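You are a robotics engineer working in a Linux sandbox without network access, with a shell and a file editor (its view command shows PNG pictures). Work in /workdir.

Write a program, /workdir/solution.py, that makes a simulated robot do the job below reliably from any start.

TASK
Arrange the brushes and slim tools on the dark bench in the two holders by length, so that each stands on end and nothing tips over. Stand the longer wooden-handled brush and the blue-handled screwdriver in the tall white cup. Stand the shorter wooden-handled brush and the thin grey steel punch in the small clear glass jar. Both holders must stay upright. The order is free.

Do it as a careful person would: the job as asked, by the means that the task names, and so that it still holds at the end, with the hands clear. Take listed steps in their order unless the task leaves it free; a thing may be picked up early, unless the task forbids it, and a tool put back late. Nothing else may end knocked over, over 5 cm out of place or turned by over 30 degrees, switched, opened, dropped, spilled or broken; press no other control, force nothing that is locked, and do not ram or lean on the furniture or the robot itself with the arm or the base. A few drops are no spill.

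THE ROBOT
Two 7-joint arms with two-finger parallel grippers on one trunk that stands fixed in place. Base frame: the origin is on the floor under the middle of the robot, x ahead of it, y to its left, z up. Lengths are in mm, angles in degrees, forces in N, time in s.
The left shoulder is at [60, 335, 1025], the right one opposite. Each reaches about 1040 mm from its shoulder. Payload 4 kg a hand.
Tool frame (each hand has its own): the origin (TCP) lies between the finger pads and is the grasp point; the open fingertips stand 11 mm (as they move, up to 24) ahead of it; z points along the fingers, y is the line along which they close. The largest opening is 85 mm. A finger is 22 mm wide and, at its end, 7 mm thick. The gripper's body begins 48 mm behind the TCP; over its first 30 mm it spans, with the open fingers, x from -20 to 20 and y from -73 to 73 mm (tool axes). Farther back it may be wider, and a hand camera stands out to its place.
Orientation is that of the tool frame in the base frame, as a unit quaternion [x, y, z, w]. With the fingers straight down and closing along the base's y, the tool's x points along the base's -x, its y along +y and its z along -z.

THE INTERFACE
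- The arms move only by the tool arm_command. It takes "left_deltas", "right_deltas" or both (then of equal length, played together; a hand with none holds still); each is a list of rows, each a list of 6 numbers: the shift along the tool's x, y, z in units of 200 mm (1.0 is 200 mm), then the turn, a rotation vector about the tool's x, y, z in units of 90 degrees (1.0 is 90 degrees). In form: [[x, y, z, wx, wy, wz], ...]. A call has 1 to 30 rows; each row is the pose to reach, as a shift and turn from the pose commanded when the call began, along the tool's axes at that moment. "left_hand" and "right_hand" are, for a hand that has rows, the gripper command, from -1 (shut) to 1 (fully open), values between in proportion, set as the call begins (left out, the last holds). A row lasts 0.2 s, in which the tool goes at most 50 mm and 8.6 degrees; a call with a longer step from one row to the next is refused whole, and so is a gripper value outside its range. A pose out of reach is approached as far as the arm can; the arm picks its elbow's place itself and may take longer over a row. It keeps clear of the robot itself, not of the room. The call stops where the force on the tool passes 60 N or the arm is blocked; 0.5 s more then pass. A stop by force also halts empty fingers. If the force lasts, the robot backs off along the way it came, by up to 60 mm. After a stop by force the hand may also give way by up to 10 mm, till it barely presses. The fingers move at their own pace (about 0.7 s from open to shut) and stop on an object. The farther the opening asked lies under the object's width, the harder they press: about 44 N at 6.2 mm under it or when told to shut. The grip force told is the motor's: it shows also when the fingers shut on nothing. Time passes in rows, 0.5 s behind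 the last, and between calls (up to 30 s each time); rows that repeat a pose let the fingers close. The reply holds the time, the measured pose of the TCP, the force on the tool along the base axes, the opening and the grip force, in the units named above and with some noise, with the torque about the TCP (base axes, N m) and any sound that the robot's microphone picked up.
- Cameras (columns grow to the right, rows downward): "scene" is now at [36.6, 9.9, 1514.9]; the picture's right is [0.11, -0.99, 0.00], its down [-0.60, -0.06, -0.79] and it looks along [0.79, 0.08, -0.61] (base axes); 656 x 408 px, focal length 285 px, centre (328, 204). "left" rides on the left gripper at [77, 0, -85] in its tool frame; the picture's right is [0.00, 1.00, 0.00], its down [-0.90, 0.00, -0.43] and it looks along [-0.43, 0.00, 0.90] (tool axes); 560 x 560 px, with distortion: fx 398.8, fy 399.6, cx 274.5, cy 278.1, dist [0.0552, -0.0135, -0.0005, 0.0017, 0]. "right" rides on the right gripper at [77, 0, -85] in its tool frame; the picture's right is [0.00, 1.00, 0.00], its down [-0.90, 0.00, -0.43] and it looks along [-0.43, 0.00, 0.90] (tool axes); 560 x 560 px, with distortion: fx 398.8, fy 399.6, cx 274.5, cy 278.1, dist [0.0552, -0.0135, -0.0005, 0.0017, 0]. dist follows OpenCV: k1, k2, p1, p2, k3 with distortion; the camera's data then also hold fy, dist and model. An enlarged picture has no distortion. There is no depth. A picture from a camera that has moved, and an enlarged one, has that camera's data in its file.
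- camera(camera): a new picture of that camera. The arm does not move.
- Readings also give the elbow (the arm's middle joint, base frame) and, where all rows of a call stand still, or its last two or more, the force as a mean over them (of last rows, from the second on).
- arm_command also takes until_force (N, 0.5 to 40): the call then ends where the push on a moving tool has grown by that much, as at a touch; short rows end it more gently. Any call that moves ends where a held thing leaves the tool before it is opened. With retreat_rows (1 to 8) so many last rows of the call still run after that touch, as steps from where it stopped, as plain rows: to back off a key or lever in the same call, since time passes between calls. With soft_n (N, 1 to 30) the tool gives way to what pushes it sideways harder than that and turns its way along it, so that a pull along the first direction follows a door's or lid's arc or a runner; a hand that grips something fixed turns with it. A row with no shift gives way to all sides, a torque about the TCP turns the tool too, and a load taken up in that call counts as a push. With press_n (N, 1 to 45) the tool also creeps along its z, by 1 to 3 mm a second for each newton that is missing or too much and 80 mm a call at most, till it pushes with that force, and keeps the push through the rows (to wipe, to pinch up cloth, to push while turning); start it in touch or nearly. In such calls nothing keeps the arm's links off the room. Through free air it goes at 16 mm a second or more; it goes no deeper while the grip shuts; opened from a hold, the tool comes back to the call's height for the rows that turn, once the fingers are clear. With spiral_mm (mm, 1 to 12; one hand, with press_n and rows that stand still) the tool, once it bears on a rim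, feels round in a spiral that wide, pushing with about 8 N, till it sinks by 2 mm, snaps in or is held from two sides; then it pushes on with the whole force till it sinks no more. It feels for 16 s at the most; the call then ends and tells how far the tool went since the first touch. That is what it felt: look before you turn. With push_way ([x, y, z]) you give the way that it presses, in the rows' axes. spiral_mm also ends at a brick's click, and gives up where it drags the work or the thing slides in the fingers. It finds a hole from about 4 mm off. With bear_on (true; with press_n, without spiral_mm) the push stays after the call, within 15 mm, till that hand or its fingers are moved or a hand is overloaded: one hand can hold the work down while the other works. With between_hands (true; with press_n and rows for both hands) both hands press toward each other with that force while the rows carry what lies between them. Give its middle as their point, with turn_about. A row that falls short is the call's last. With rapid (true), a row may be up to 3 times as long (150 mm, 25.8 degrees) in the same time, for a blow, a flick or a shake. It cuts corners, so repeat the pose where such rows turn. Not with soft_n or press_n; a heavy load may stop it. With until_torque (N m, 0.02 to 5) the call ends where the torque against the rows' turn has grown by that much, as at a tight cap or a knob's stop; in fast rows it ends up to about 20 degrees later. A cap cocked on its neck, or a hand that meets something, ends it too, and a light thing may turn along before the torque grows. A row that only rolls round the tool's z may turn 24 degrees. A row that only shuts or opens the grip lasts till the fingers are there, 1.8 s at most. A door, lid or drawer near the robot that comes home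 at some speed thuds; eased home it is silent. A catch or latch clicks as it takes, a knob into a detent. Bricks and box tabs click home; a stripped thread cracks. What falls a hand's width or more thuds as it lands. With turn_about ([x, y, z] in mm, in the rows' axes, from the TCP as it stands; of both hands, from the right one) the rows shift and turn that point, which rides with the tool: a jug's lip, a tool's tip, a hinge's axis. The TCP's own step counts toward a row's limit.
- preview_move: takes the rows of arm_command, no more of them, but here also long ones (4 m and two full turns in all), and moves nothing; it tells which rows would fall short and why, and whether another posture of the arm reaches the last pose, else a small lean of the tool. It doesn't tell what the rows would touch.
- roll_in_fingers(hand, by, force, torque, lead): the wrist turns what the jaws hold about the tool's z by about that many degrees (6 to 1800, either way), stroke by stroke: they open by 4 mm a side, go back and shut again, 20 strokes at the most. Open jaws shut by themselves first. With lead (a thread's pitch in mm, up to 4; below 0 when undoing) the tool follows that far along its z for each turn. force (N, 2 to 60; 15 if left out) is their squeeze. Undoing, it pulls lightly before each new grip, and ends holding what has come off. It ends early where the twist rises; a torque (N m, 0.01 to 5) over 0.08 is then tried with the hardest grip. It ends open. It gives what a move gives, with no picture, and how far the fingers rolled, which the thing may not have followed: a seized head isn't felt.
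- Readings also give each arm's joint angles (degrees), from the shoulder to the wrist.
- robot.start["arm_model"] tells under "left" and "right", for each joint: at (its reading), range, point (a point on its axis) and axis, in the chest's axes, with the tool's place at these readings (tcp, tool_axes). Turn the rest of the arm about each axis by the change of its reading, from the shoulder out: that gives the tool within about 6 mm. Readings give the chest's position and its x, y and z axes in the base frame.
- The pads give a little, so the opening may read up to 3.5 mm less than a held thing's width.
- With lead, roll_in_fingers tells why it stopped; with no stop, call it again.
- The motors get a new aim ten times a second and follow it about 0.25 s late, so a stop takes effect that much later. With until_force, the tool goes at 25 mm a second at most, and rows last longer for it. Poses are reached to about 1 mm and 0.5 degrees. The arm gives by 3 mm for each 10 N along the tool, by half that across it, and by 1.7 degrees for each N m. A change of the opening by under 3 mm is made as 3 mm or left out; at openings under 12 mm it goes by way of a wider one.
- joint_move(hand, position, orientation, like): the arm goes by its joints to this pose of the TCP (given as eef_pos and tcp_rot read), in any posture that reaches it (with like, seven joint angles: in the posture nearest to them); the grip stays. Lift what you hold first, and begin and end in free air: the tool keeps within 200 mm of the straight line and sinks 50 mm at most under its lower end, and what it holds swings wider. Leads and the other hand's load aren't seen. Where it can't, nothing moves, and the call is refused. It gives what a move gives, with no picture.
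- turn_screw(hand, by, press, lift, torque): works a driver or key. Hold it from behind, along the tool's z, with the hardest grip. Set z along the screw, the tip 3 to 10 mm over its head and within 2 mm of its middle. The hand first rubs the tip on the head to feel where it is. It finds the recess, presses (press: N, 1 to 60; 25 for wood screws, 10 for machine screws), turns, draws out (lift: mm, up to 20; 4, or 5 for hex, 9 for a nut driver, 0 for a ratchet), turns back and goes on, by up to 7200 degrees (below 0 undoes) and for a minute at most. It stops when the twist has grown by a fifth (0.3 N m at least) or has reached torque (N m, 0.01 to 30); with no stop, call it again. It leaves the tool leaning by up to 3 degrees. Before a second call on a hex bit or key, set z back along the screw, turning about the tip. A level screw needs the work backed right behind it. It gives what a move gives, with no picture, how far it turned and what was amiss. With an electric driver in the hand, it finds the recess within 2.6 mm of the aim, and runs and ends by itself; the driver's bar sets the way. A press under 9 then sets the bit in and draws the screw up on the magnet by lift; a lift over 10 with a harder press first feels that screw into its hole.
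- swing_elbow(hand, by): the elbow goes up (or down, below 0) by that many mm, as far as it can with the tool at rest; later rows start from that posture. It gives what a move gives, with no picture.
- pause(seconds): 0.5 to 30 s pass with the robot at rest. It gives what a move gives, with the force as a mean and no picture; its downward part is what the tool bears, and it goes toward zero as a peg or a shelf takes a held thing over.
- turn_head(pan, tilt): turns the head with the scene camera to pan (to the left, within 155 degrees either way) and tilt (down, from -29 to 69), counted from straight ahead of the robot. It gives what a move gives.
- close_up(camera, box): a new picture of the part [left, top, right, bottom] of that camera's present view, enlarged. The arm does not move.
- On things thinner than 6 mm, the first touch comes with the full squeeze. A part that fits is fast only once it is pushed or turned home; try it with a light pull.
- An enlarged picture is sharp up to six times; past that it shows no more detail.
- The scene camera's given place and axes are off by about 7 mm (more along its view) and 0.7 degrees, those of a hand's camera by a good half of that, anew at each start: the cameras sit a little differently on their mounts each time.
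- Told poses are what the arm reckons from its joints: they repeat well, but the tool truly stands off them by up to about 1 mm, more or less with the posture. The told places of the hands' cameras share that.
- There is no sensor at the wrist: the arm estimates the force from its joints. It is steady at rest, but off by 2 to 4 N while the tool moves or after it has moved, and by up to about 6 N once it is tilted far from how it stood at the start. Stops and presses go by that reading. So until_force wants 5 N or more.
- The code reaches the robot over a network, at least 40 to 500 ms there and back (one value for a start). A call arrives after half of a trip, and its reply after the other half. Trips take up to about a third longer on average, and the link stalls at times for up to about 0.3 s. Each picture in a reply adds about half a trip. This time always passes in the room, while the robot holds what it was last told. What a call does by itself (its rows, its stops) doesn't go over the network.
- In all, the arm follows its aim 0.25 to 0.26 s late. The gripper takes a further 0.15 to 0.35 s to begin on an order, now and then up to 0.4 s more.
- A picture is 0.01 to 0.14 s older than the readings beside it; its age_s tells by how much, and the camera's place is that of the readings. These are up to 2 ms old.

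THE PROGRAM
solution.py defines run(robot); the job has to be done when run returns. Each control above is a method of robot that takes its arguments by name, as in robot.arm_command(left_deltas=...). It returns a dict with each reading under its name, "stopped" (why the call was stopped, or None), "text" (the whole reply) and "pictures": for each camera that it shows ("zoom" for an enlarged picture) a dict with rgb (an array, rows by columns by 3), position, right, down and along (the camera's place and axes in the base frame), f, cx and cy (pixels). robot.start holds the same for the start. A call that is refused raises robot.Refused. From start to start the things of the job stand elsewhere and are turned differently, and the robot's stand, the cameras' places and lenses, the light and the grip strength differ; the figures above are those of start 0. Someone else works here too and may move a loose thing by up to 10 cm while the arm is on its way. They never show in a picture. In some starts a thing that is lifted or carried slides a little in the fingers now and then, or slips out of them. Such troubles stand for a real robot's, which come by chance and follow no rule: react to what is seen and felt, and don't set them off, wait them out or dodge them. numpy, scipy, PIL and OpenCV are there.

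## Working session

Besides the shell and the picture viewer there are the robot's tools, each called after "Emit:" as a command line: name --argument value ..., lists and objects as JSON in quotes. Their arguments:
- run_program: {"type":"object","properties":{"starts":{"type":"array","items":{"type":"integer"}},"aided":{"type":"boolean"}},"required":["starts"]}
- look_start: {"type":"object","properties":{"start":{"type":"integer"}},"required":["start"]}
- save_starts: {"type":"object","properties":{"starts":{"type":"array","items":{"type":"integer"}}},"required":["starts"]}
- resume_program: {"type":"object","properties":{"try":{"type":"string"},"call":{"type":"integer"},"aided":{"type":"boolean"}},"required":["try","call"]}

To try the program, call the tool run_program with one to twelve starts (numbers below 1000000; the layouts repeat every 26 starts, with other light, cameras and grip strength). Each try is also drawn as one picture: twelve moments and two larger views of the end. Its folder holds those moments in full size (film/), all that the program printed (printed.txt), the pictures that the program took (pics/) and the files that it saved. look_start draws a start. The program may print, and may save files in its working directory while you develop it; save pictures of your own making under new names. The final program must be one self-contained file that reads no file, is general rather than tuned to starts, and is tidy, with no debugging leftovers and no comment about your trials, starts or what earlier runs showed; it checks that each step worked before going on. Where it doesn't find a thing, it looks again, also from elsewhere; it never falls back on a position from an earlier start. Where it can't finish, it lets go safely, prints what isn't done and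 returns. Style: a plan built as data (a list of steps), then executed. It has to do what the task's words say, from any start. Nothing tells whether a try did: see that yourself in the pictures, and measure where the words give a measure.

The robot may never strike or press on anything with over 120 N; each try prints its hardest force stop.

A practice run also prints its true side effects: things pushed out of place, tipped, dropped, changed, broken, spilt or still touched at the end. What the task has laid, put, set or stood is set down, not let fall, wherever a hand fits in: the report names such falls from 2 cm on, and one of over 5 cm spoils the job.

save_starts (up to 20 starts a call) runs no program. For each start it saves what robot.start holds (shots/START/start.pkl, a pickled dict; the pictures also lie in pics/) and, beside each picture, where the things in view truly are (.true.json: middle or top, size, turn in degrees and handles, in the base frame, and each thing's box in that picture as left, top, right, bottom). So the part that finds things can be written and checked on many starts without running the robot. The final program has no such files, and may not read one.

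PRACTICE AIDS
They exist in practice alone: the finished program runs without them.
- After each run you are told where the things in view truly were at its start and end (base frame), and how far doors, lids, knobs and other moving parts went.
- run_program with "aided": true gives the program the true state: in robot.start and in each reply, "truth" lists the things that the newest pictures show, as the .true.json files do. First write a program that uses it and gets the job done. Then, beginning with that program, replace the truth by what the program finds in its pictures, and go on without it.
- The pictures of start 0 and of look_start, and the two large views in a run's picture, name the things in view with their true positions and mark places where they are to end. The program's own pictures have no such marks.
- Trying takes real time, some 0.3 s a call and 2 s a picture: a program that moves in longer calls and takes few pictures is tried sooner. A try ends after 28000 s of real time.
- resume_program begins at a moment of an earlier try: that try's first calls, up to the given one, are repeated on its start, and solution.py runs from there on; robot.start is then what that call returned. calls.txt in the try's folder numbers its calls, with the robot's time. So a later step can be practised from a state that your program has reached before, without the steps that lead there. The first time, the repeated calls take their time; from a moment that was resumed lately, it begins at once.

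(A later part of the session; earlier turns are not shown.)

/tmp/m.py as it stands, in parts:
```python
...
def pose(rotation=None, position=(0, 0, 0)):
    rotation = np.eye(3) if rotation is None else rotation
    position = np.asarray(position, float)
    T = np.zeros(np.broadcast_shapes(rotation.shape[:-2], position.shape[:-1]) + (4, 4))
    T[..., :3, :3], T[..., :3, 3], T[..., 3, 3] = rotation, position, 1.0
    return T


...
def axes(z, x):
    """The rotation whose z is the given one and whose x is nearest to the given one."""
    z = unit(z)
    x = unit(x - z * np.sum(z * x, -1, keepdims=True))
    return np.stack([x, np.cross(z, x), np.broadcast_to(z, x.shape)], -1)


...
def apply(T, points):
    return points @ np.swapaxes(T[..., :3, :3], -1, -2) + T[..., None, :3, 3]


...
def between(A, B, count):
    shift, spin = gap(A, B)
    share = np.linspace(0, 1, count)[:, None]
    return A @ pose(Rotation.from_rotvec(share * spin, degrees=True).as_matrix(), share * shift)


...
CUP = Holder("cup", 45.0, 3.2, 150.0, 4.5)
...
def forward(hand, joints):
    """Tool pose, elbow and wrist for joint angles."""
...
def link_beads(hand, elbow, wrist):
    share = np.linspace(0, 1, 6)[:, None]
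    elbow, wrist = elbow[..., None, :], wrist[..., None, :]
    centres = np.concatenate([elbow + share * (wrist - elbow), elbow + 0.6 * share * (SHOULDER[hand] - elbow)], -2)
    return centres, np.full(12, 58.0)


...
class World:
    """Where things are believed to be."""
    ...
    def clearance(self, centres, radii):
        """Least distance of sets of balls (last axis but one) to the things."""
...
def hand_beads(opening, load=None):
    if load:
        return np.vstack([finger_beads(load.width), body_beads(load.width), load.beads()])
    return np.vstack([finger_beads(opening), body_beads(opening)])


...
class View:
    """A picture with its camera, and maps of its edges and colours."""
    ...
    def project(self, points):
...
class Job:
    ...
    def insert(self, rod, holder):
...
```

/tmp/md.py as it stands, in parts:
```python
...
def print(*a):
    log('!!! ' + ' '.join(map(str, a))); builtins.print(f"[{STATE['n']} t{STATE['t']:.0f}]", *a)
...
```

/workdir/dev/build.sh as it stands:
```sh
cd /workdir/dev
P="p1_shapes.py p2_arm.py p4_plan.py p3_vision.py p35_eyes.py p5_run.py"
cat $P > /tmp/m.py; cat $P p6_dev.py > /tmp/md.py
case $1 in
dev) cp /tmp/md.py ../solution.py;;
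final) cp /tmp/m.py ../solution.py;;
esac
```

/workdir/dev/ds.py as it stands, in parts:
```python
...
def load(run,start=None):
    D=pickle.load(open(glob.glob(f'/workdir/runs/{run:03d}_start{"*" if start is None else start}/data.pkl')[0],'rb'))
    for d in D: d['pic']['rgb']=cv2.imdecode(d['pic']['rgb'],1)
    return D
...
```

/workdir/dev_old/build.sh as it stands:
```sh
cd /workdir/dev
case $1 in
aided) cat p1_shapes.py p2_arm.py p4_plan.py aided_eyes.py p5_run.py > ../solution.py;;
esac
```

```bash
cd /workdir; cat > /tmp/cupchk.py <<'E'
import json,glob,os,numpy as np,cv2,sys
sys.path.insert(0,'/tmp')
import m
d='runs/027_start13/pics/'
tiles=[]
for n in ['024_right','028_right','064_right','068_right','082_right','085_right','089_right','091_right','094_right','107_right','111_right','114_right']:
    j=json.load(open(d+n+'.json')); im=cv2.imread(d+n+'.png')
    pic={k:np.array(v) if isinstance(v,list) else v for k,v in j.items()}; pic['rgb']=im[...,::-1].copy()
    v=m.View(pic)
    for c,col in (((917,-177),(0,0,255)),((844,-196),(0,255,0))):
        P=m.CUP.rim+[c[0],c[1],860]
        if np.all((P-v.origin)@v.axes[2]>10):
            cv2.polylines(im,[v.project(P).round().astype(np.int32)],True,col,2)
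    cv2.putText(im,n,(5,25),0,0.9,(255,255,255),2)
    tiles.append(cv2.resize(im,(340,340)))
cv2.imwrite('v/cup13.png',np.vstack([np.hstack(tiles[i:i+4]) for i in (0,4,8)]))
E
ls /tmp/m.py || sh dev/build.sh none; OMP_NUM_THREADS=1 python /tmp/cupchk.py; cmp solution.py dev_old/final_v21.py && echo same
```

```text
/tmp/m.py
same
```

View /workdir/v/cup13.png

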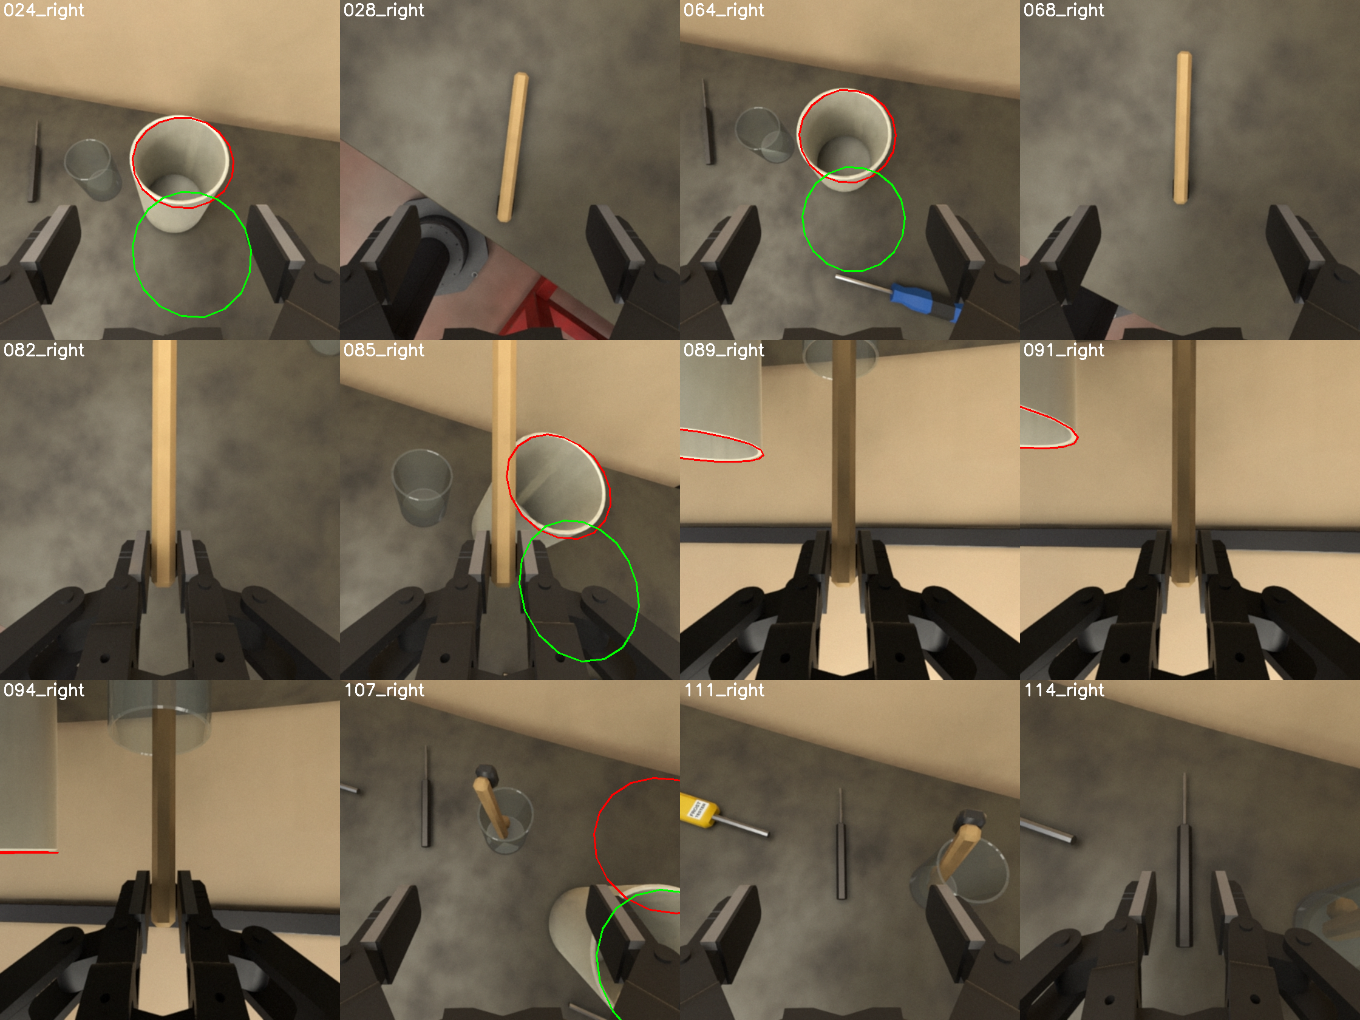

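```bash
cd /workdir
cat > solution.py <<'E'
def run(robot):
    s = robot.start
    print({k: s[k] for k in ("t", "right_eef_pos", "right_tcp_rot", "right_joint angles", "right_wrist_force", "right_width") if k in s})
    r = robot.camera(camera="scene")
    print([t for t in r.get("truth", []) if "cup" in str(t)][:1] if isinstance(r.get("truth"), list) else r.get("truth"))
E
```

```text
(no output)
```

Emit:
resume_program --try "027_start13" --call 76 --aided true

```text
start 13: the program ran to its end; ended at 187 s after 1 calls; force stops 0; side effects: none; picture: runs/028_start13/film.png
truly, at the start (base frame, mm): paste brush middle [556.0, 8.0, 872.0], turned -152.0 degrees; catch jar middle [923.0, -70.0, 905.0], turned -20.0 degrees; pin punch middle [943.0, 46.0, 865.0], turned 20.0 degrees; brass brush middle [706.0, -510.0, 875.0], turned 68.0 degrees; condensate cup middle [917.0, -177.0, 935.0], turned -16.0 degrees; screwdriver middle [749.0, -284.0, 872.0], turned 85.0 degrees
truly, at the end (base frame, mm): paste brush middle [931.0, -58.0, 929.0], turned 71.0 degrees; catch jar middle [923.0, -70.0, 905.0], turned -20.0 degrees; pin punch middle [943.0, 46.0, 865.0], turned 20.0 degrees; brass brush middle [706.0, -510.0, 875.0], turned 68.0 degrees; condensate cup middle [917.0, -177.0, 935.0], turned -16.0 degrees; screwdriver middle [749.0, -284.0, 872.0], turned 85.0 degrees; frost tester middle [920.0, 203.0, 869.0], turned 0.0 degrees
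{'t': 186.7, 'right_eef_pos': [848.3, -30.2, 1025.1], 'right_tcp_rot': [0.01, 0.847, -0.109, 0.521], 'right_joint angles': [36.8, 53.3, 4.6, 58.4, 71.1, 41.4, 97.2], 'right_wrist_force': [1.9, 5.0, -1.5], 'right_width': 25.6}
[{'name': 'condensate cup', 'centre': [917.0, -177.0, 935.0], 'size': [90.0, 88.0, 150.0], 'yaw': -16.0, 'tilt': 0, 'foot_top_z': [860.0, 1010.0]}]
```

Emit:
resume_program --try "027_start13" --call 77 --aided true

```text
start 13: the program ran to its end; ended at 189 s after 1 calls; force stops 0; side effects: none; picture: runs/029_start13/film.png
truly, at the start (base frame, mm): paste brush middle [556.0, 8.0, 872.0], turned -152.0 degrees; catch jar middle [923.0, -70.0, 905.0], turned -20.0 degrees; pin punch middle [943.0, 46.0, 865.0], turned 20.0 degrees; brass brush middle [706.0, -510.0, 875.0], turned 68.0 degrees; condensate cup middle [917.0, -177.0, 935.0], turned -16.0 degrees; screwdriver middle [749.0, -284.0, 872.0], turned 85.0 degrees
truly, at the end (base frame, mm): paste brush middle [931.0, -58.0, 929.0], turned 71.0 degrees; catch jar middle [923.0, -70.0, 905.0], turned -20.0 degrees; pin punch middle [943.0, 46.0, 865.0], turned 20.0 degrees; brass brush middle [706.0, -510.0, 875.0], turned 68.0 degrees; condensate cup middle [917.0, -177.0, 935.0], turned -16.0 degrees; frost tester middle [920.0, 203.0, 869.0], turned 0.0 degrees
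{'t': 188.6, 'right_eef_pos': [849.0, -36.3, 1066.6], 'right_tcp_rot': [0.01, 0.847, -0.109, 0.52], 'right_joint angles': [35.2, 50.7, 2.2, 55.8, 67.9, 43.7, 104.0], 'right_wrist_force': [0.9, 2.2, -2.5], 'right_width': 25.6}
[{'name': 'condensate cup', 'centre': [917.0, -177.0, 935.0], 'size': [90.0, 88.0, 150.0], 'yaw': -16.0, 'tilt': 0, 'foot_top_z': [860.0, 1010.0]}]
```

Emit:
resume_program --try "027_start13" --call 78 --aided true

```text
start 13: the program ran to its end; ended at 193 s after 1 calls; force stops 0; side effects: none; picture: runs/030_start13/film.png
truly, at the start (base frame, mm): paste brush middle [556.0, 8.0, 872.0], turned -152.0 degrees; catch jar middle [923.0, -70.0, 905.0], turned -20.0 degrees; pin punch middle [943.0, 46.0, 865.0], turned 20.0 degrees; brass brush middle [706.0, -510.0, 875.0], turned 68.0 degrees; condensate cup middle [917.0, -177.0, 935.0], turned -16.0 degrees; screwdriver middle [749.0, -284.0, 872.0], turned 85.0 degrees
truly, at the end (base frame, mm): paste brush middle [931.0, -58.0, 929.0], turned 71.0 degrees; catch jar middle [923.0, -70.0, 905.0], turned -20.0 degrees; pin punch middle [943.0, 46.0, 865.0], turned 20.0 degrees; brass brush middle [706.0, -510.0, 875.0], turned 68.0 degrees; condensate cup middle [844.0, -196.0, 935.0], turned -16.0 degrees; screwdriver middle [749.0, -284.0, 872.0], turned 85.0 degrees; frost tester middle [920.0, 203.0, 869.0], turned 0.0 degrees
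{'t': 192.3, 'right_eef_pos': [852.3, -110.4, 1057.5], 'right_tcp_rot': [0.653, 0.65, 0.195, 0.336], 'right_joint angles': [25.6, 51.1, 0.2, 41.7, 34.7, 54.7, 52.0], 'right_wrist_force': [1.3, 0.8, -2.7], 'right_width': 25.6}
[{'name': 'condensate cup', 'centre': [844.0, -196.0, 935.0], 'size': [90.0, 88.0, 150.0], 'yaw': -16.0, 'tilt': 0, 'foot_top_z': [860.0, 1010.0]}]
```

Emit:
resume_program --try "027_start13" --call 79 --aided true

```text
start 13: the program ran to its end; ended at 197 s after 1 calls; force stops 0; side effects: none; picture: runs/031_start13/film.png
truly, at the start (base frame, mm): paste brush middle [556.0, 8.0, 872.0], turned -152.0 degrees; catch jar middle [923.0, -70.0, 905.0], turned -20.0 degrees; pin punch middle [943.0, 46.0, 865.0], turned 20.0 degrees; brass brush middle [706.0, -510.0, 875.0], turned 68.0 degrees; condensate cup middle [917.0, -177.0, 935.0], turned -16.0 degrees; screwdriver middle [749.0, -284.0, 872.0], turned 85.0 degrees
truly, at the end (base frame, mm): paste brush middle [931.0, -58.0, 929.0], turned 71.0 degrees; catch jar middle [923.0, -70.0, 905.0], turned -20.0 degrees; pin punch middle [943.0, 46.0, 865.0], turned 20.0 degrees; brass brush middle [706.0, -510.0, 875.0], turned 68.0 degrees; condensate cup middle [844.0, -196.0, 935.0], turned -16.0 degrees; screwdriver middle [749.0, -284.0, 872.0], turned 85.0 degrees; frost tester middle [920.0, 203.0, 869.0], turned 0.0 degrees
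{'t': 196.0, 'right_eef_pos': [842.8, -92.2, 1096.8], 'right_tcp_rot': [0.942, 0.141, 0.301, -0.046], 'right_joint angles': [16.2, 51.9, -2.2, 26.4, 1.8, 66.2, -0.1], 'right_wrist_force': [0.5, 1.6, -0.2], 'right_width': 25.6}
[{'name': 'condensate cup', 'centre': [844.0, -196.0, 935.0], 'size': [90.0, 88.0, 150.0], 'yaw': -16.0, 'tilt': 0, 'foot_top_z': [860.0, 1010.0]}]
```

```bash
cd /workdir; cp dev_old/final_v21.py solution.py
cat > /tmp/c78.py <<'E'
import sys,numpy as np
sys.path.insert(0,'/tmp')
from m import *
a=np.array([35.2, 50.7, 2.2, 55.8, 67.9, 43.7, 104.0]); b=np.array([25.6, 51.1, 0.2, 41.7, 34.7, 54.7, 52.0])
beads=hand_beads(25.6)
for name,c in (('old',(917,-177)),('new',(844,-196))):
    w=World({'cup':pose(None,[*c,860])})
    for kind in ('joint','straight'):
        q=np.linspace(a,b,11); T,e,wr=forward('right',q)
        if kind=='straight': T=between(T[0],T[-1],11)
        P=apply(T,beads[:,:3])
        print(name,kind,'hand',w.clearance(P,beads[:,3]).round(0),'links',w.clearance(*link_beads('right',e,wr)).min().round(0))
print('lowest point of hand',(P[...,2]-beads[:,3]).min(-1).round(0))
print(T[:,:3,3].round(0))
E
OMP_NUM_THREADS=1 python /tmp/c78.py
```

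```text
old joint hand [89. 79. 70. 63. 56. 50. 46. 42. 39. 38. 38.] links 311.0
old straight hand [89. 83. 77. 72. 66. 60. 55. 50. 45. 42. 38.] links 311.0
new joint hand [96. 85. 75. 65. 57. 50. 44. 40. 35. 32. 30.] links 275.0
new straight hand [96. 88. 81. 73. 66. 60. 54. 47. 41. 35. 30.] links 275.0
lowest point of hand [1019. 1020. 1023. 1027. 1033. 1036. 1033. 1031. 1029. 1028. 1027.]
[[ 850.  -43. 1068.]
 [ 850.  -50. 1067.]
 [ 851.  -58. 1066.]
 [ 851.  -65. 1065.]
 [ 851.  -72. 1064.]
 [ 851.  -80. 1063.]
 [ 852.  -87. 1062.]
 [ 852.  -94. 1061.]
 [ 852. -102. 1060.]
 [ 853. -109. 1059.]
 [ 853. -116. 1058.]]
```

```bash
cd /workdir; cat > dev/endsf.py <<'E'
"""End views of unaided tries: the scene view of the end and the last two hand pictures."""
import sys,glob,os,cv2,numpy as np
rows=[]
for d in sorted(glob.glob(f'/workdir/runs/{int(sys.argv[1]):03d}_start*'),key=lambda s:int(s.split('start')[-1])):
    if len(sys.argv)>2 and d.split('start')[-1] not in sys.argv[2:]: continue
    last=cv2.imread(sorted(glob.glob(d+'/film/*.png'))[-1])
    pics=[p for p in sorted(glob.glob(d+'/pics/*.png')) if 'left' in p or 'right' in p]
    t=[cv2.resize(last,(448,280))]+[cv2.resize(cv2.imread(p),(280,280)) for p in pics[-2:]]
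    r=np.hstack(t); cv2.putText(r,d.split('_')[-1],(5,25),0,0.9,(255,255,255),2); rows.append(r)
if len(rows)%2: rows.append(rows[0]*0)
cv2.imwrite('/workdir/v/a.png',np.vstack([np.hstack(rows[i:i+2]) for i in range(0,len(rows),2)]))
E
python dev/endsf.py 27; cmp solution.py dev_old/final_v21.py && echo same
```

```text
same
```

View /workdir/v/a.png

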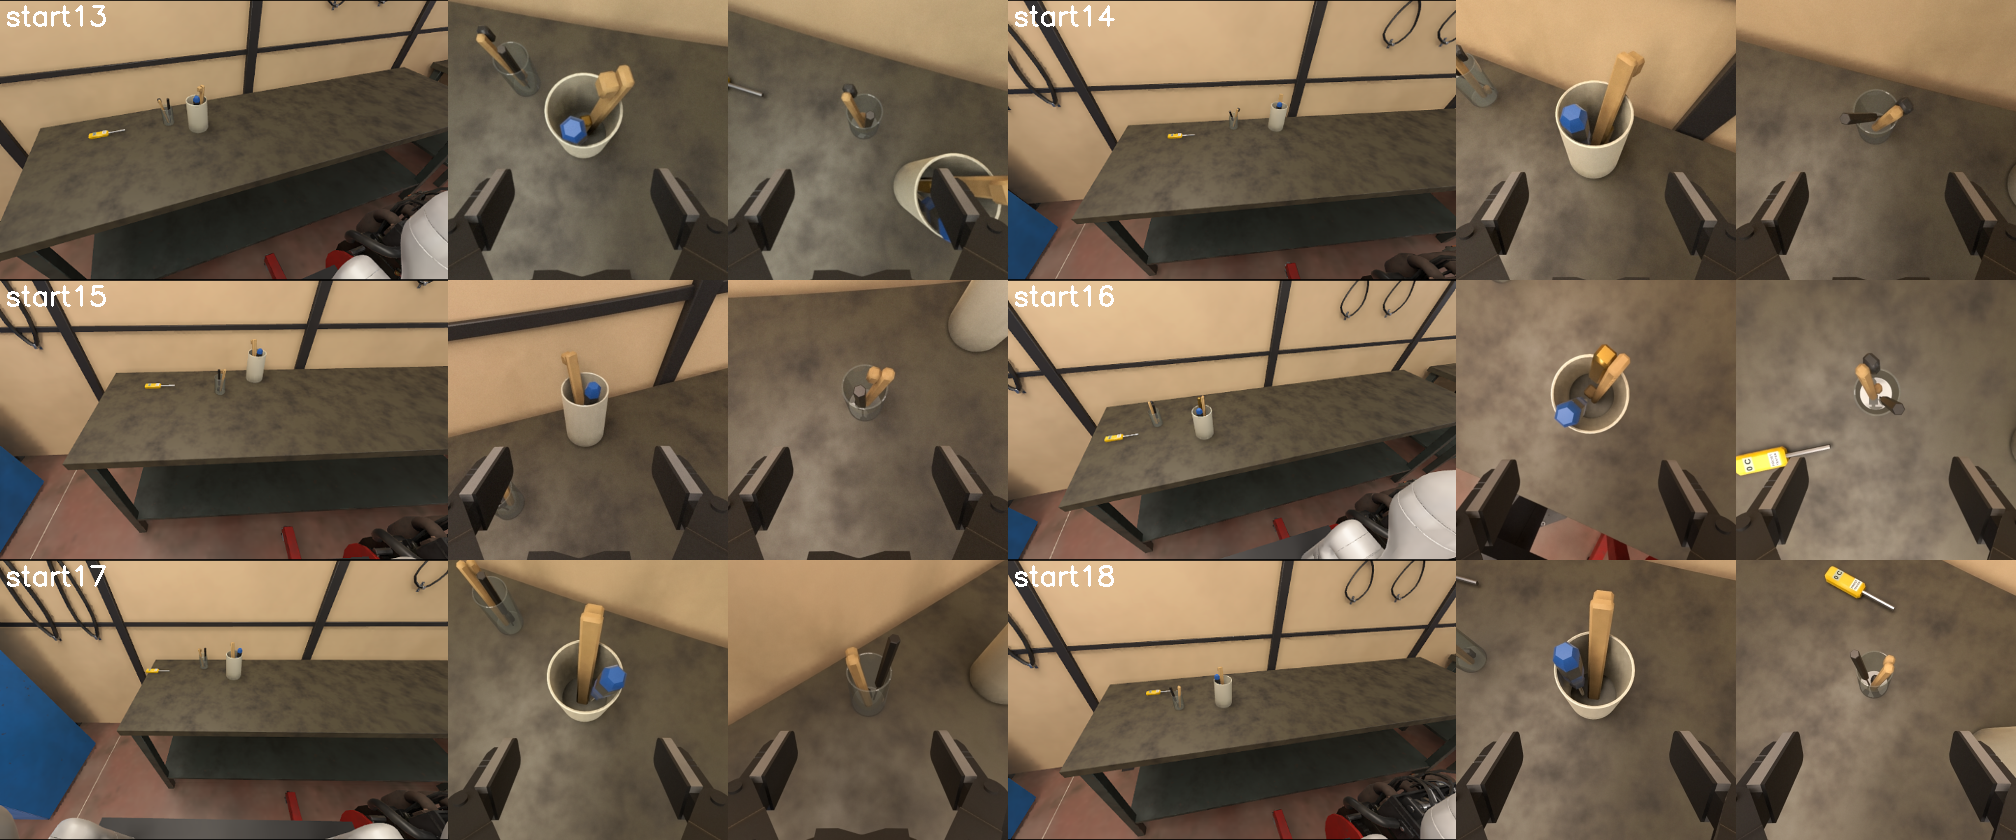

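Emit:
run_program --starts '[19,20,21,22,23,24,25]'

```text
start 19: the program ran to its end; ended at 427 s after 196 calls; force stops 0; side effects: none; picture: runs/032_start19/film.png
truly, at the start (base frame, mm): paste brush middle [517.0, 109.0, 872.0], turned -171.0 degrees; catch jar middle [731.0, 49.0, 905.0], turned -55.0 degrees; pin punch middle [699.0, 196.0, 865.0], turned -89.0 degrees; brass brush middle [616.0, -385.0, 875.0], turned 165.0 degrees; condensate cup middle [687.0, -197.0, 935.0], turned 162.0 degrees; screwdriver middle [508.0, -115.0, 872.0], turned 111.0 degrees
truly, at the end (base frame, mm): paste brush middle [737.0, 37.0, 929.0], turned -75.0 degrees; catch jar middle [731.0, 49.0, 905.0], turned -54.0 degrees; pin punch middle [735.0, 65.0, 934.0], turned -99.0 degrees; brass brush middle [699.0, -181.0, 964.0], turned 67.0 degrees; condensate cup middle [687.0, -197.0, 935.0], turned 162.0 degrees; screwdriver middle [677.0, -218.0, 954.0], turned 64.0 degrees
Done: all four stand in their holders.

start 20: the program ran to its end; ended at 433 s after 188 calls; force stops 0; side effects: none; picture: runs/032_start20/film.png
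truly, at the start (base frame, mm): paste brush middle [552.0, 213.0, 872.0], turned -58.0 degrees; catch jar middle [791.0, 404.0, 905.0], turned 132.0 degrees; pin punch middle [554.0, 320.0, 865.0], turned -5.0 degrees; brass brush middle [793.0, -232.0, 875.0], turned -168.0 degrees; condensate cup middle [714.0, -93.0, 935.0], turned -30.0 degrees; screwdriver middle [790.0, 49.0, 872.0], turned -2.0 degrees
truly, at the end (base frame, mm): paste brush middle [797.0, 413.0, 929.0], turned -109.0 degrees; catch jar middle [791.0, 404.0, 905.0], turned 132.0 degrees; pin punch middle [781.0, 391.0, 934.0], turned 61.0 degrees; brass brush middle [729.0, -105.0, 964.0], turned -54.0 degrees; condensate cup middle [713.0, -93.0, 935.0], turned -30.0 degrees; screwdriver middle [694.0, -81.0, 954.0], turned -30.0 degrees
Done: all four stand in their holders.

start 21: the program ran to its end; ended at 509 s after 213 calls; force stops 0; side effects: none; picture: runs/032_start21/film.png
truly, at the start (base frame, mm): paste brush middle [616.0, 95.0, 872.0], turned 174.0 degrees; catch jar middle [777.0, 261.0, 905.0], turned 25.0 degrees; pin punch middle [630.0, 427.0, 865.0], turned -115.0 degrees; brass brush middle [784.0, -291.0, 875.0], turned -7.0 degrees; condensate cup middle [790.0, -125.0, 935.0], turned -30.0 degrees; screwdriver middle [584.0, 19.0, 872.0], turned 5.0 degrees
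truly, at the end (base frame, mm): paste brush middle [787.0, 255.0, 928.0], turned -55.0 degrees; catch jar middle [777.0, 261.0, 905.0], turned 25.0 degrees; pin punch middle [779.0, 264.0, 931.0], turned 125.0 degrees; brass brush middle [812.0, -105.0, 960.0], turned -133.0 degrees; condensate cup middle [790.0, -125.0, 935.0], turned -31.0 degrees; screwdriver middle [788.0, -148.0, 954.0], turned 89.0 degrees
Done: all four stand in their holders.

start 22: the program ran to its end; ended at 617 s after 274 calls; force stops 0; side effects: none; picture: runs/032_start22/film.png
truly, at the start (base frame, mm): paste brush middle [544.0, 301.0, 872.0], turned 0.0 degrees; catch jar middle [568.0, 121.0, 905.0], turned 37.0 degrees; pin punch middle [664.0, 229.0, 865.0], turned -139.0 degrees; brass brush middle [694.0, -146.0, 875.0], turned -30.0 degrees; condensate cup middle [606.0, -11.0, 935.0], turned 46.0 degrees; screwdriver middle [448.0, 171.0, 872.0], turned -85.0 degrees
truly, at the end (base frame, mm): paste brush middle [578.0, 123.0, 929.0], turned -169.0 degrees; catch jar middle [568.0, 121.0, 905.0], turned 36.0 degrees; pin punch middle [551.0, 124.0, 934.0], turned -34.0 degrees; brass brush middle [620.0, 16.0, 960.0], turned -115.0 degrees; condensate cup middle [606.0, -11.0, 935.0], turned 46.0 degrees; screwdriver middle [594.0, -31.0, 954.0], turned 60.0 degrees
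fetch 'short brush' 'jar': the short brush does not lie as the grip was planned
insert 'short brush' 'jar': the jar seems to have moved
fetch 'punch' 'jar': the fingers missed the punch
Done: all four stand in their holders.

start 23: the program ran to its end; ended at 738 s after 317 calls; force stops 0; side effects: none; picture: runs/032_start23/film.png
truly, at the start (base frame, mm): paste brush middle [614.0, 134.0, 872.0], turned 144.0 degrees; catch jar middle [912.0, 93.0, 905.0], turned -81.0 degrees; pin punch middle [530.0, 129.0, 865.0], turned -93.0 degrees; brass brush middle [896.0, -342.0, 875.0], turned -173.0 degrees; condensate cup middle [523.0, -263.0, 935.0], turned -169.0 degrees; screwdriver middle [651.0, -60.0, 872.0], turned -41.0 degrees
truly, at the end (base frame, mm): paste brush middle [915.0, 99.0, 930.0], turned 49.0 degrees; catch jar middle [912.0, 93.0, 905.0], turned -81.0 degrees; pin punch middle [897.0, 100.0, 934.0], turned -9.0 degrees; brass brush middle [541.0, -257.0, 964.0], turned 15.0 degrees; condensate cup middle [523.0, -263.0, 935.0], turned -169.0 degrees; screwdriver middle [501.0, -269.0, 954.0], turned 15.0 degrees
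insert 'short brush' 'jar': the short brush slipped out of the fingers
insert 'long brush' 'cup': the long brush slipped out of the fingers
fetch 'long brush' 'cup': the long brush slipped out of the fingers
Done: all four stand in their holders.

start 24: the program ran to its end; ended at 657 s after 266 calls; force stops 0; side effects: none; picture: runs/032_start24/film.png
truly, at the start (base frame, mm): paste brush middle [560.0, 170.0, 872.0], turned -38.0 degrees; catch jar middle [976.0, 92.0, 905.0], turned 130.0 degrees; pin punch middle [670.0, 297.0, 865.0], turned 53.0 degrees; brass brush middle [793.0, -185.0, 875.0], turned 115.0 degrees; condensate cup middle [984.0, -248.0, 935.0], turned -65.0 degrees; screwdriver middle [607.0, -252.0, 872.0], turned 158.0 degrees
truly, at the end (base frame, mm): paste brush middle [982.0, 104.0, 929.0], turned -80.0 degrees; catch jar middle [976.0, 92.0, 905.0], turned 129.0 degrees; pin punch middle [984.0, 92.0, 928.0], turned -148.0 degrees; brass brush middle [1011.0, -253.0, 959.0], turned 169.0 degrees; condensate cup middle [984.0, -248.0, 935.0], turned -65.0 degrees; screwdriver middle [607.0, -252.0, 872.0], turned 158.0 degrees
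fetch 'long brush' 'cup': the long brush does not lie as the grip was planned
fetch 'screwdriver' 'cup': no grip on the screwdriver serves to stand it in the cup
fetch 'screwdriver' 'cup': no grip on the screwdriver serves to stand it in the cup
fetch 'screwdriver' 'cup': no grip on the screwdriver serves to stand it in the cup
fetch 'screwdriver' 'cup': no grip on the screwdriver serves to stand it in the cup
fetch 'screwdriver' 'cup': no grip on the screwdriver serves to stand it in the cup
fetch 'screwdriver' 'cup': no grip on the screwdriver serves to stand it in the cup
fetch 'screwdriver' 'cup': no grip on the screwdriver serves to stand it in the cup
fetch 'screwdriver' 'cup': no grip on the screwdriver serves to stand it in the cup
Not done: the screwdriver was not seen to stand in the cup

start 25: the program ran to its end; ended at 477 s after 208 calls; force stops 0; side effects: none; picture: runs/032_start25/film.png
truly, at the start (base frame, mm): paste brush middle [797.0, 149.0, 872.0], turned 178.0 degrees; catch jar middle [755.0, 356.0, 905.0], turned -129.0 degrees; pin punch middle [655.0, 499.0, 865.0], turned 99.0 degrees; brass brush middle [820.0, -178.0, 875.0], turned -14.0 degrees; condensate cup middle [1010.0, -83.0, 935.0], turned -75.0 degrees; screwdriver middle [585.0, 281.0, 872.0], turned 108.0 degrees
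truly, at the end (base frame, mm): paste brush middle [770.0, 351.0, 929.0], turned -5.0 degrees; catch jar middle [755.0, 356.0, 905.0], turned -128.0 degrees; pin punch middle [747.0, 355.0, 928.0], turned 26.0 degrees; brass brush middle [1036.0, -70.0, 960.0], turned -148.0 degrees; condensate cup middle [1010.0, -83.0, 935.0], turned -75.0 degrees; screwdriver middle [585.0, 281.0, 872.0], turned 108.0 degrees
fetch 'screwdriver' 'cup': no grip on the screwdriver serves to stand it in the cup
fetch 'screwdriver' 'cup': no grip on the screwdriver serves to stand it in the cup
fetch 'screwdriver' 'cup': no grip on the screwdriver serves to stand it in the cup
fetch 'screwdriver' 'cup': no grip on the screwdriver serves to stand it in the cup
fetch 'screwdriver' 'cup': no grip on the screwdriver serves to stand it in the cup
fetch 'screwdriver' 'cup': no grip on the screwdriver serves to stand it in the cup
fetch 'screwdriver' 'cup': no grip on the screwdriver serves to stand it in the cup
fetch 'screwdriver' 'cup': no grip on the screwdriver serves to stand it in the cup
Not done: the screwdriver was not seen to stand in the cup
```

```bash
cd /workdir; cmp solution.py dev_old/final_v21.py && echo same
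python dev/endsf.py 32; cat dev/mock.py
```

```text
same
"""Kinematic mock of robot and eyes: tests planner + job logic offline."""
import sys,json,time,pickle,io,contextlib; sys.path.insert(0,'/tmp')
import m
from m import *
NAMES={'paste brush':'short brush','brass brush':'long brush','pin punch':'punch','screwdriver':'screwdriver','catch jar':'jar','condensate cup':'cup'}
def truth_of(s):
    P={}
    for c in ['scene','left','right']:
        for t in json.load(open(f'/workdir/shots/{s}/pics/000_{c}.true.json'))['things']:
            n=NAMES[t['name']]
            P[n]=pose(None,[*t['centre'][:2],BENCH]) if n in HOLDERS else RODS[n].lying([*t['centre'][:2],t['yaw'],0])
    return P
class Robot:
    class Refused(Exception): pass
    def __init__(s,start,P):
        s.start=start; s.P=P; s.q={h:np.array(start[h+'_joint angles'],float) for h in HANDS}; s.w={h:85. for h in HANDS}; s.t=0; s.job=None; s.held={}; s.worst=(99,'')
        s.aim={h:forward(h,s.q[h])[0] for h in HANDS}
    def reply(s,stopped=None):
        r={'stopped':stopped}
        for h in HANDS:
            T=s.aim[h]; r[h+'_eef_pos']=T[:3,3]; r[h+'_tcp_rot']=Rotation.from_matrix(T[:3,:3]).as_quat(); r[h+'_joint angles']=s.q[h]; r[h+'_width']=s.w[h]
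        return r
    def ik(s,h,T,like):
        q,st,e,w=postures(h,T); d=np.where(np.isfinite(st)&(World().room(*link_beads(h,e,w))>0),np.abs(q-like).sum(-1),np.inf)
        return q[np.argmin(d)] if np.isfinite(d.min()) else None
    def joint_move(s,hand,position,orientation,like):
        s.aim[hand]=pose(Rotation.from_quat(orientation).as_matrix(),position); s.t+=1.5+np.abs(np.array(like)-s.q[hand]).max()/25; s.q[hand]=np.array(like); return s.reply()
    def arm_command(s,until_force=None,**k):
        h='left' if 'left_deltas' in k else 'right'; arm=s.job.arms[h]; T0=s.aim[h]; s.t+=1+.2*len(k[h+'_deltas'])
        if h+'_hand' in k:
            s.w[h]=(k[h+'_hand']+1)*42.5
            if s.w[h]==0: s.w[h]=s.pending.width; s.held[h]=s.pending; del s.P[s.pending.rod.name]
            elif h in s.held:
                L=s.held.pop(h); s.P[L.rod.name]=s.job.world.places[L.rod.name]
        for r in k[h+'_deltas']:
            T=T0@pose(Rotation.from_rotvec(np.array(r[3:])*90,degrees=True).as_matrix(),np.array(r[:3])*200)
            q=s.ik(h,T,s.q[h])
            if q is None or np.abs(q-s.q[h]).max()>60: print('   MOCK unreachable',h,T[:3,3].round(),None if q is None else (q-s.q[h]).round()); return s.reply()
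            s.aim[h],s.q[h]=T,q
            if until_force:
                if arm.load:
                    X=apply(T@arm.load.grip,arm.load.rod.corners); low=X[:,2].min()-(4.3 if np.ptp(X[:,2])>60 else 0)
                else: b=finger_beads(s.w[h]); low=(apply(T,b[:,:3])[:,2]-b[:,3]).min()
                if low<BENCH-.5: return s.reply('touch')
        return s.reply()
class MockEyes:
    def __init__(s,robot,world,arms): s.r,s.world=robot,world; world.bench=robot.bench; s.rng=np.random.default_rng(0)
    def survey(s,wanted):
        for n,T in s.r.P.items():
            if n not in s.world.places or THINGS[n] is wanted: s.world.put(n,shifted(T,lifted(s.rng.normal(0,7,2))),VAGUE)
        return True
    def through(s,arm,follow=True): s.r.t+=1
    def may_be_there(s,v,h): return True
    def look(s,arm,wanted,anywhere=False):
        C=np.linalg.inv(arm.pose@CAMERA_IN_TOOL); found=False; s.r.t+=4
        for n,T in s.r.P.items():
            if n in s.world.inside: continue
            p=apply(C@T,THINGS[n].corners); vis=(np.abs(p[:,:2]).max(1)<.68*p[:,2]).mean()
            if (vis>.85 and np.linalg.norm(p.mean(0))<560) or (THINGS[n] is wanted and vis>.4):
                s.world.put(n,T,SHARP)
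                if THINGS[n] is wanted:
                    found=True
                    for c in s.world.contents(n): s.world.doubt[c]=SHARP
        return found
m.Eyes=MockEyes
def go(start,P,bench):
    r=Robot(start,dict(P)); r.bench=bench; job=r.job=Job(r); ev=[]; t0=time.time()
    g0=Arm.grasp
    def grasp(a,load): r.pending=load; g0(a,load)
    for a in job.arms.values(): a.grasp=lambda l,a=a: grasp(a,l)
    tk=job.take
    def take(g): ev.append(f"{g.load.rod.name[:5]}:{g.style.hand[0]}{g.style.foot:+d}/{g.style.tilt}/{g.style.skew:.0f}{'' if g.style.hold is None else 'M%d'%g.style.hold} c{g.cost:.1f}"); tk(g)
    job.take=take
    wi=job.way_in
    def way_in(a,h):
        w=wi(a,h); job.slack=w.slack; return w
    job.way_in=way_in
    ins=job.insert
    def insert(rod,h): ins(rod,h); ev[-1]+=f' s{job.slack:.0f}'
    job.insert=insert
    job.execute(); job.report(); print('   ',' | '.join(ev),f'sim {r.t:.0f}s cpu {time.time()-t0:.0f}s',flush=True)
def random_layout(bench,rng):
    """Things anywhere on the left 950 mm of the bench."""
    ax=bench.axes[1]*np.sign(bench.axes[1][1]); corner=bench.middle+ax*bench.half[1]
    while True:
        w=World()
        for n,(a,b) in {'cup':(250,800),'jar':(80,620),'long brush':(450,1000),'screwdriver':(220,820),'short brush':(100,480),'punch':(70,330)}.items():
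            for _ in range(200):
                xy=corner-ax*rng.uniform(a,b)+bench.axes[0]*rng.uniform(-250,230 if n in HOLDERS or n=='long brush' else 130)
                T=pose(None,[*xy,BENCH]) if n in HOLDERS else RODS[n].lying([*xy,rng.uniform(0,360),0])
                pts=apply(T,THINGS[n].corners if n in HOLDERS else RODS[n].skin)
                if bench.inset(pts).min()>15 and w.clearance(pts,0)>30 and min(np.linalg.norm(xy-s[:2]) for s in SHOULDER.values())<940 and not any(np.linalg.norm(xy-w.places[h][:2,3])<70 for h in HOLDERS if h in w.places): w.places[n]=T; break
        if len(w.places)==6: return w.places
if __name__=='__main__':
    for a in map(int,sys.argv[1:]):
        s=a%13; start=pickle.load(open(f'/workdir/shots/{s}/start.pkl','rb')); bench=Bench(View(start['pictures']['scene']))
        P=truth_of(s)
        if a>=13 or len(P)<6:
            R=random_layout(bench,np.random.default_rng(a))
            if a<13: print('incomplete truth',set(R)-set(P))
            P=R if a>=13 else {**R,**P}
        # the start picture has the arms and other things in it: rebuild the bare map
        pts=bench.CORNER+bench.CELL*np.moveaxis(np.indices(bench.CELLS),0,-1); bench.bare=np.minimum(bench.inset(pts),World(P).clearance(lifted(pts,BENCH+10)[...,None,:],0))
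        print('---',a); go(start,P,bench)
```

View /workdir/v/a.png

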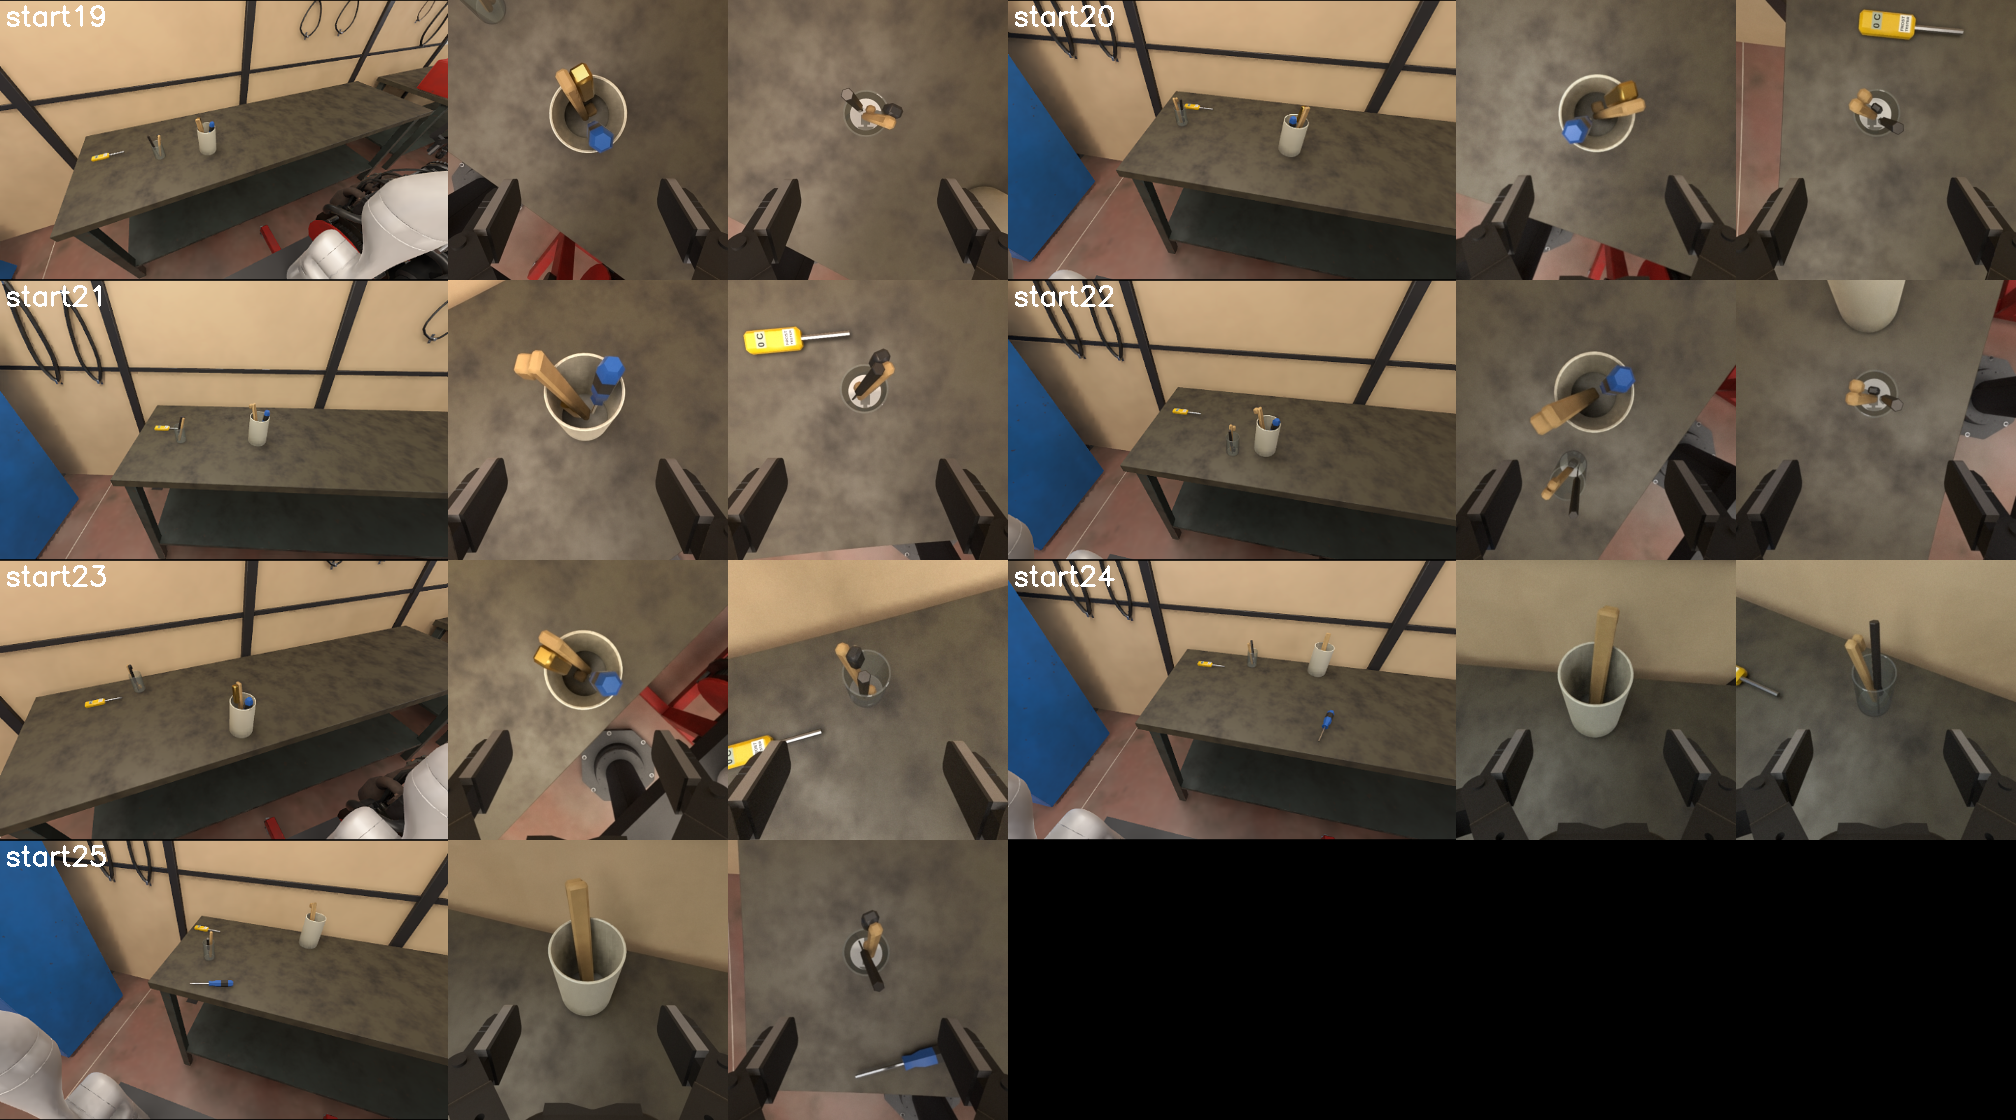

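Emit:
save_starts --starts '[13,14,15,16,17,18,19,20,21,22,23,24,25]'

```text
shots/13: start.pkl, pics/000_scene.true.json, pics/000_right.true.json, pics/000_left.true.json
shots/14: start.pkl, pics/000_scene.true.json, pics/000_right.true.json, pics/000_left.true.json
shots/15: start.pkl, pics/000_scene.true.json, pics/000_right.true.json, pics/000_left.true.json
shots/16: start.pkl, pics/000_scene.true.json, pics/000_right.true.json, pics/000_left.true.json
shots/17: start.pkl, pics/000_scene.true.json, pics/000_right.true.json, pics/000_left.true.json
shots/18: start.pkl, pics/000_scene.true.json, pics/000_right.true.json, pics/000_left.true.json
shots/19: start.pkl, pics/000_scene.true.json, pics/000_right.true.json, pics/000_left.true.json
shots/20: start.pkl, pics/000_scene.true.json, pics/000_right.true.json, pics/000_left.true.json
shots/21: start.pkl, pics/000_scene.true.json, pics/000_right.true.json, pics/000_left.true.json
shots/22: start.pkl, pics/000_scene.true.json, pics/000_right.true.json, pics/000_left.true.json
shots/23: start.pkl, pics/000_scene.true.json, pics/000_right.true.json, pics/000_left.true.json
shots/24: start.pkl, pics/000_scene.true.json, pics/000_right.true.json, pics/000_left.true.json
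shots/25: start.pkl, pics/000_scene.true.json, pics/000_right.true.json, pics/000_left.true.json
```

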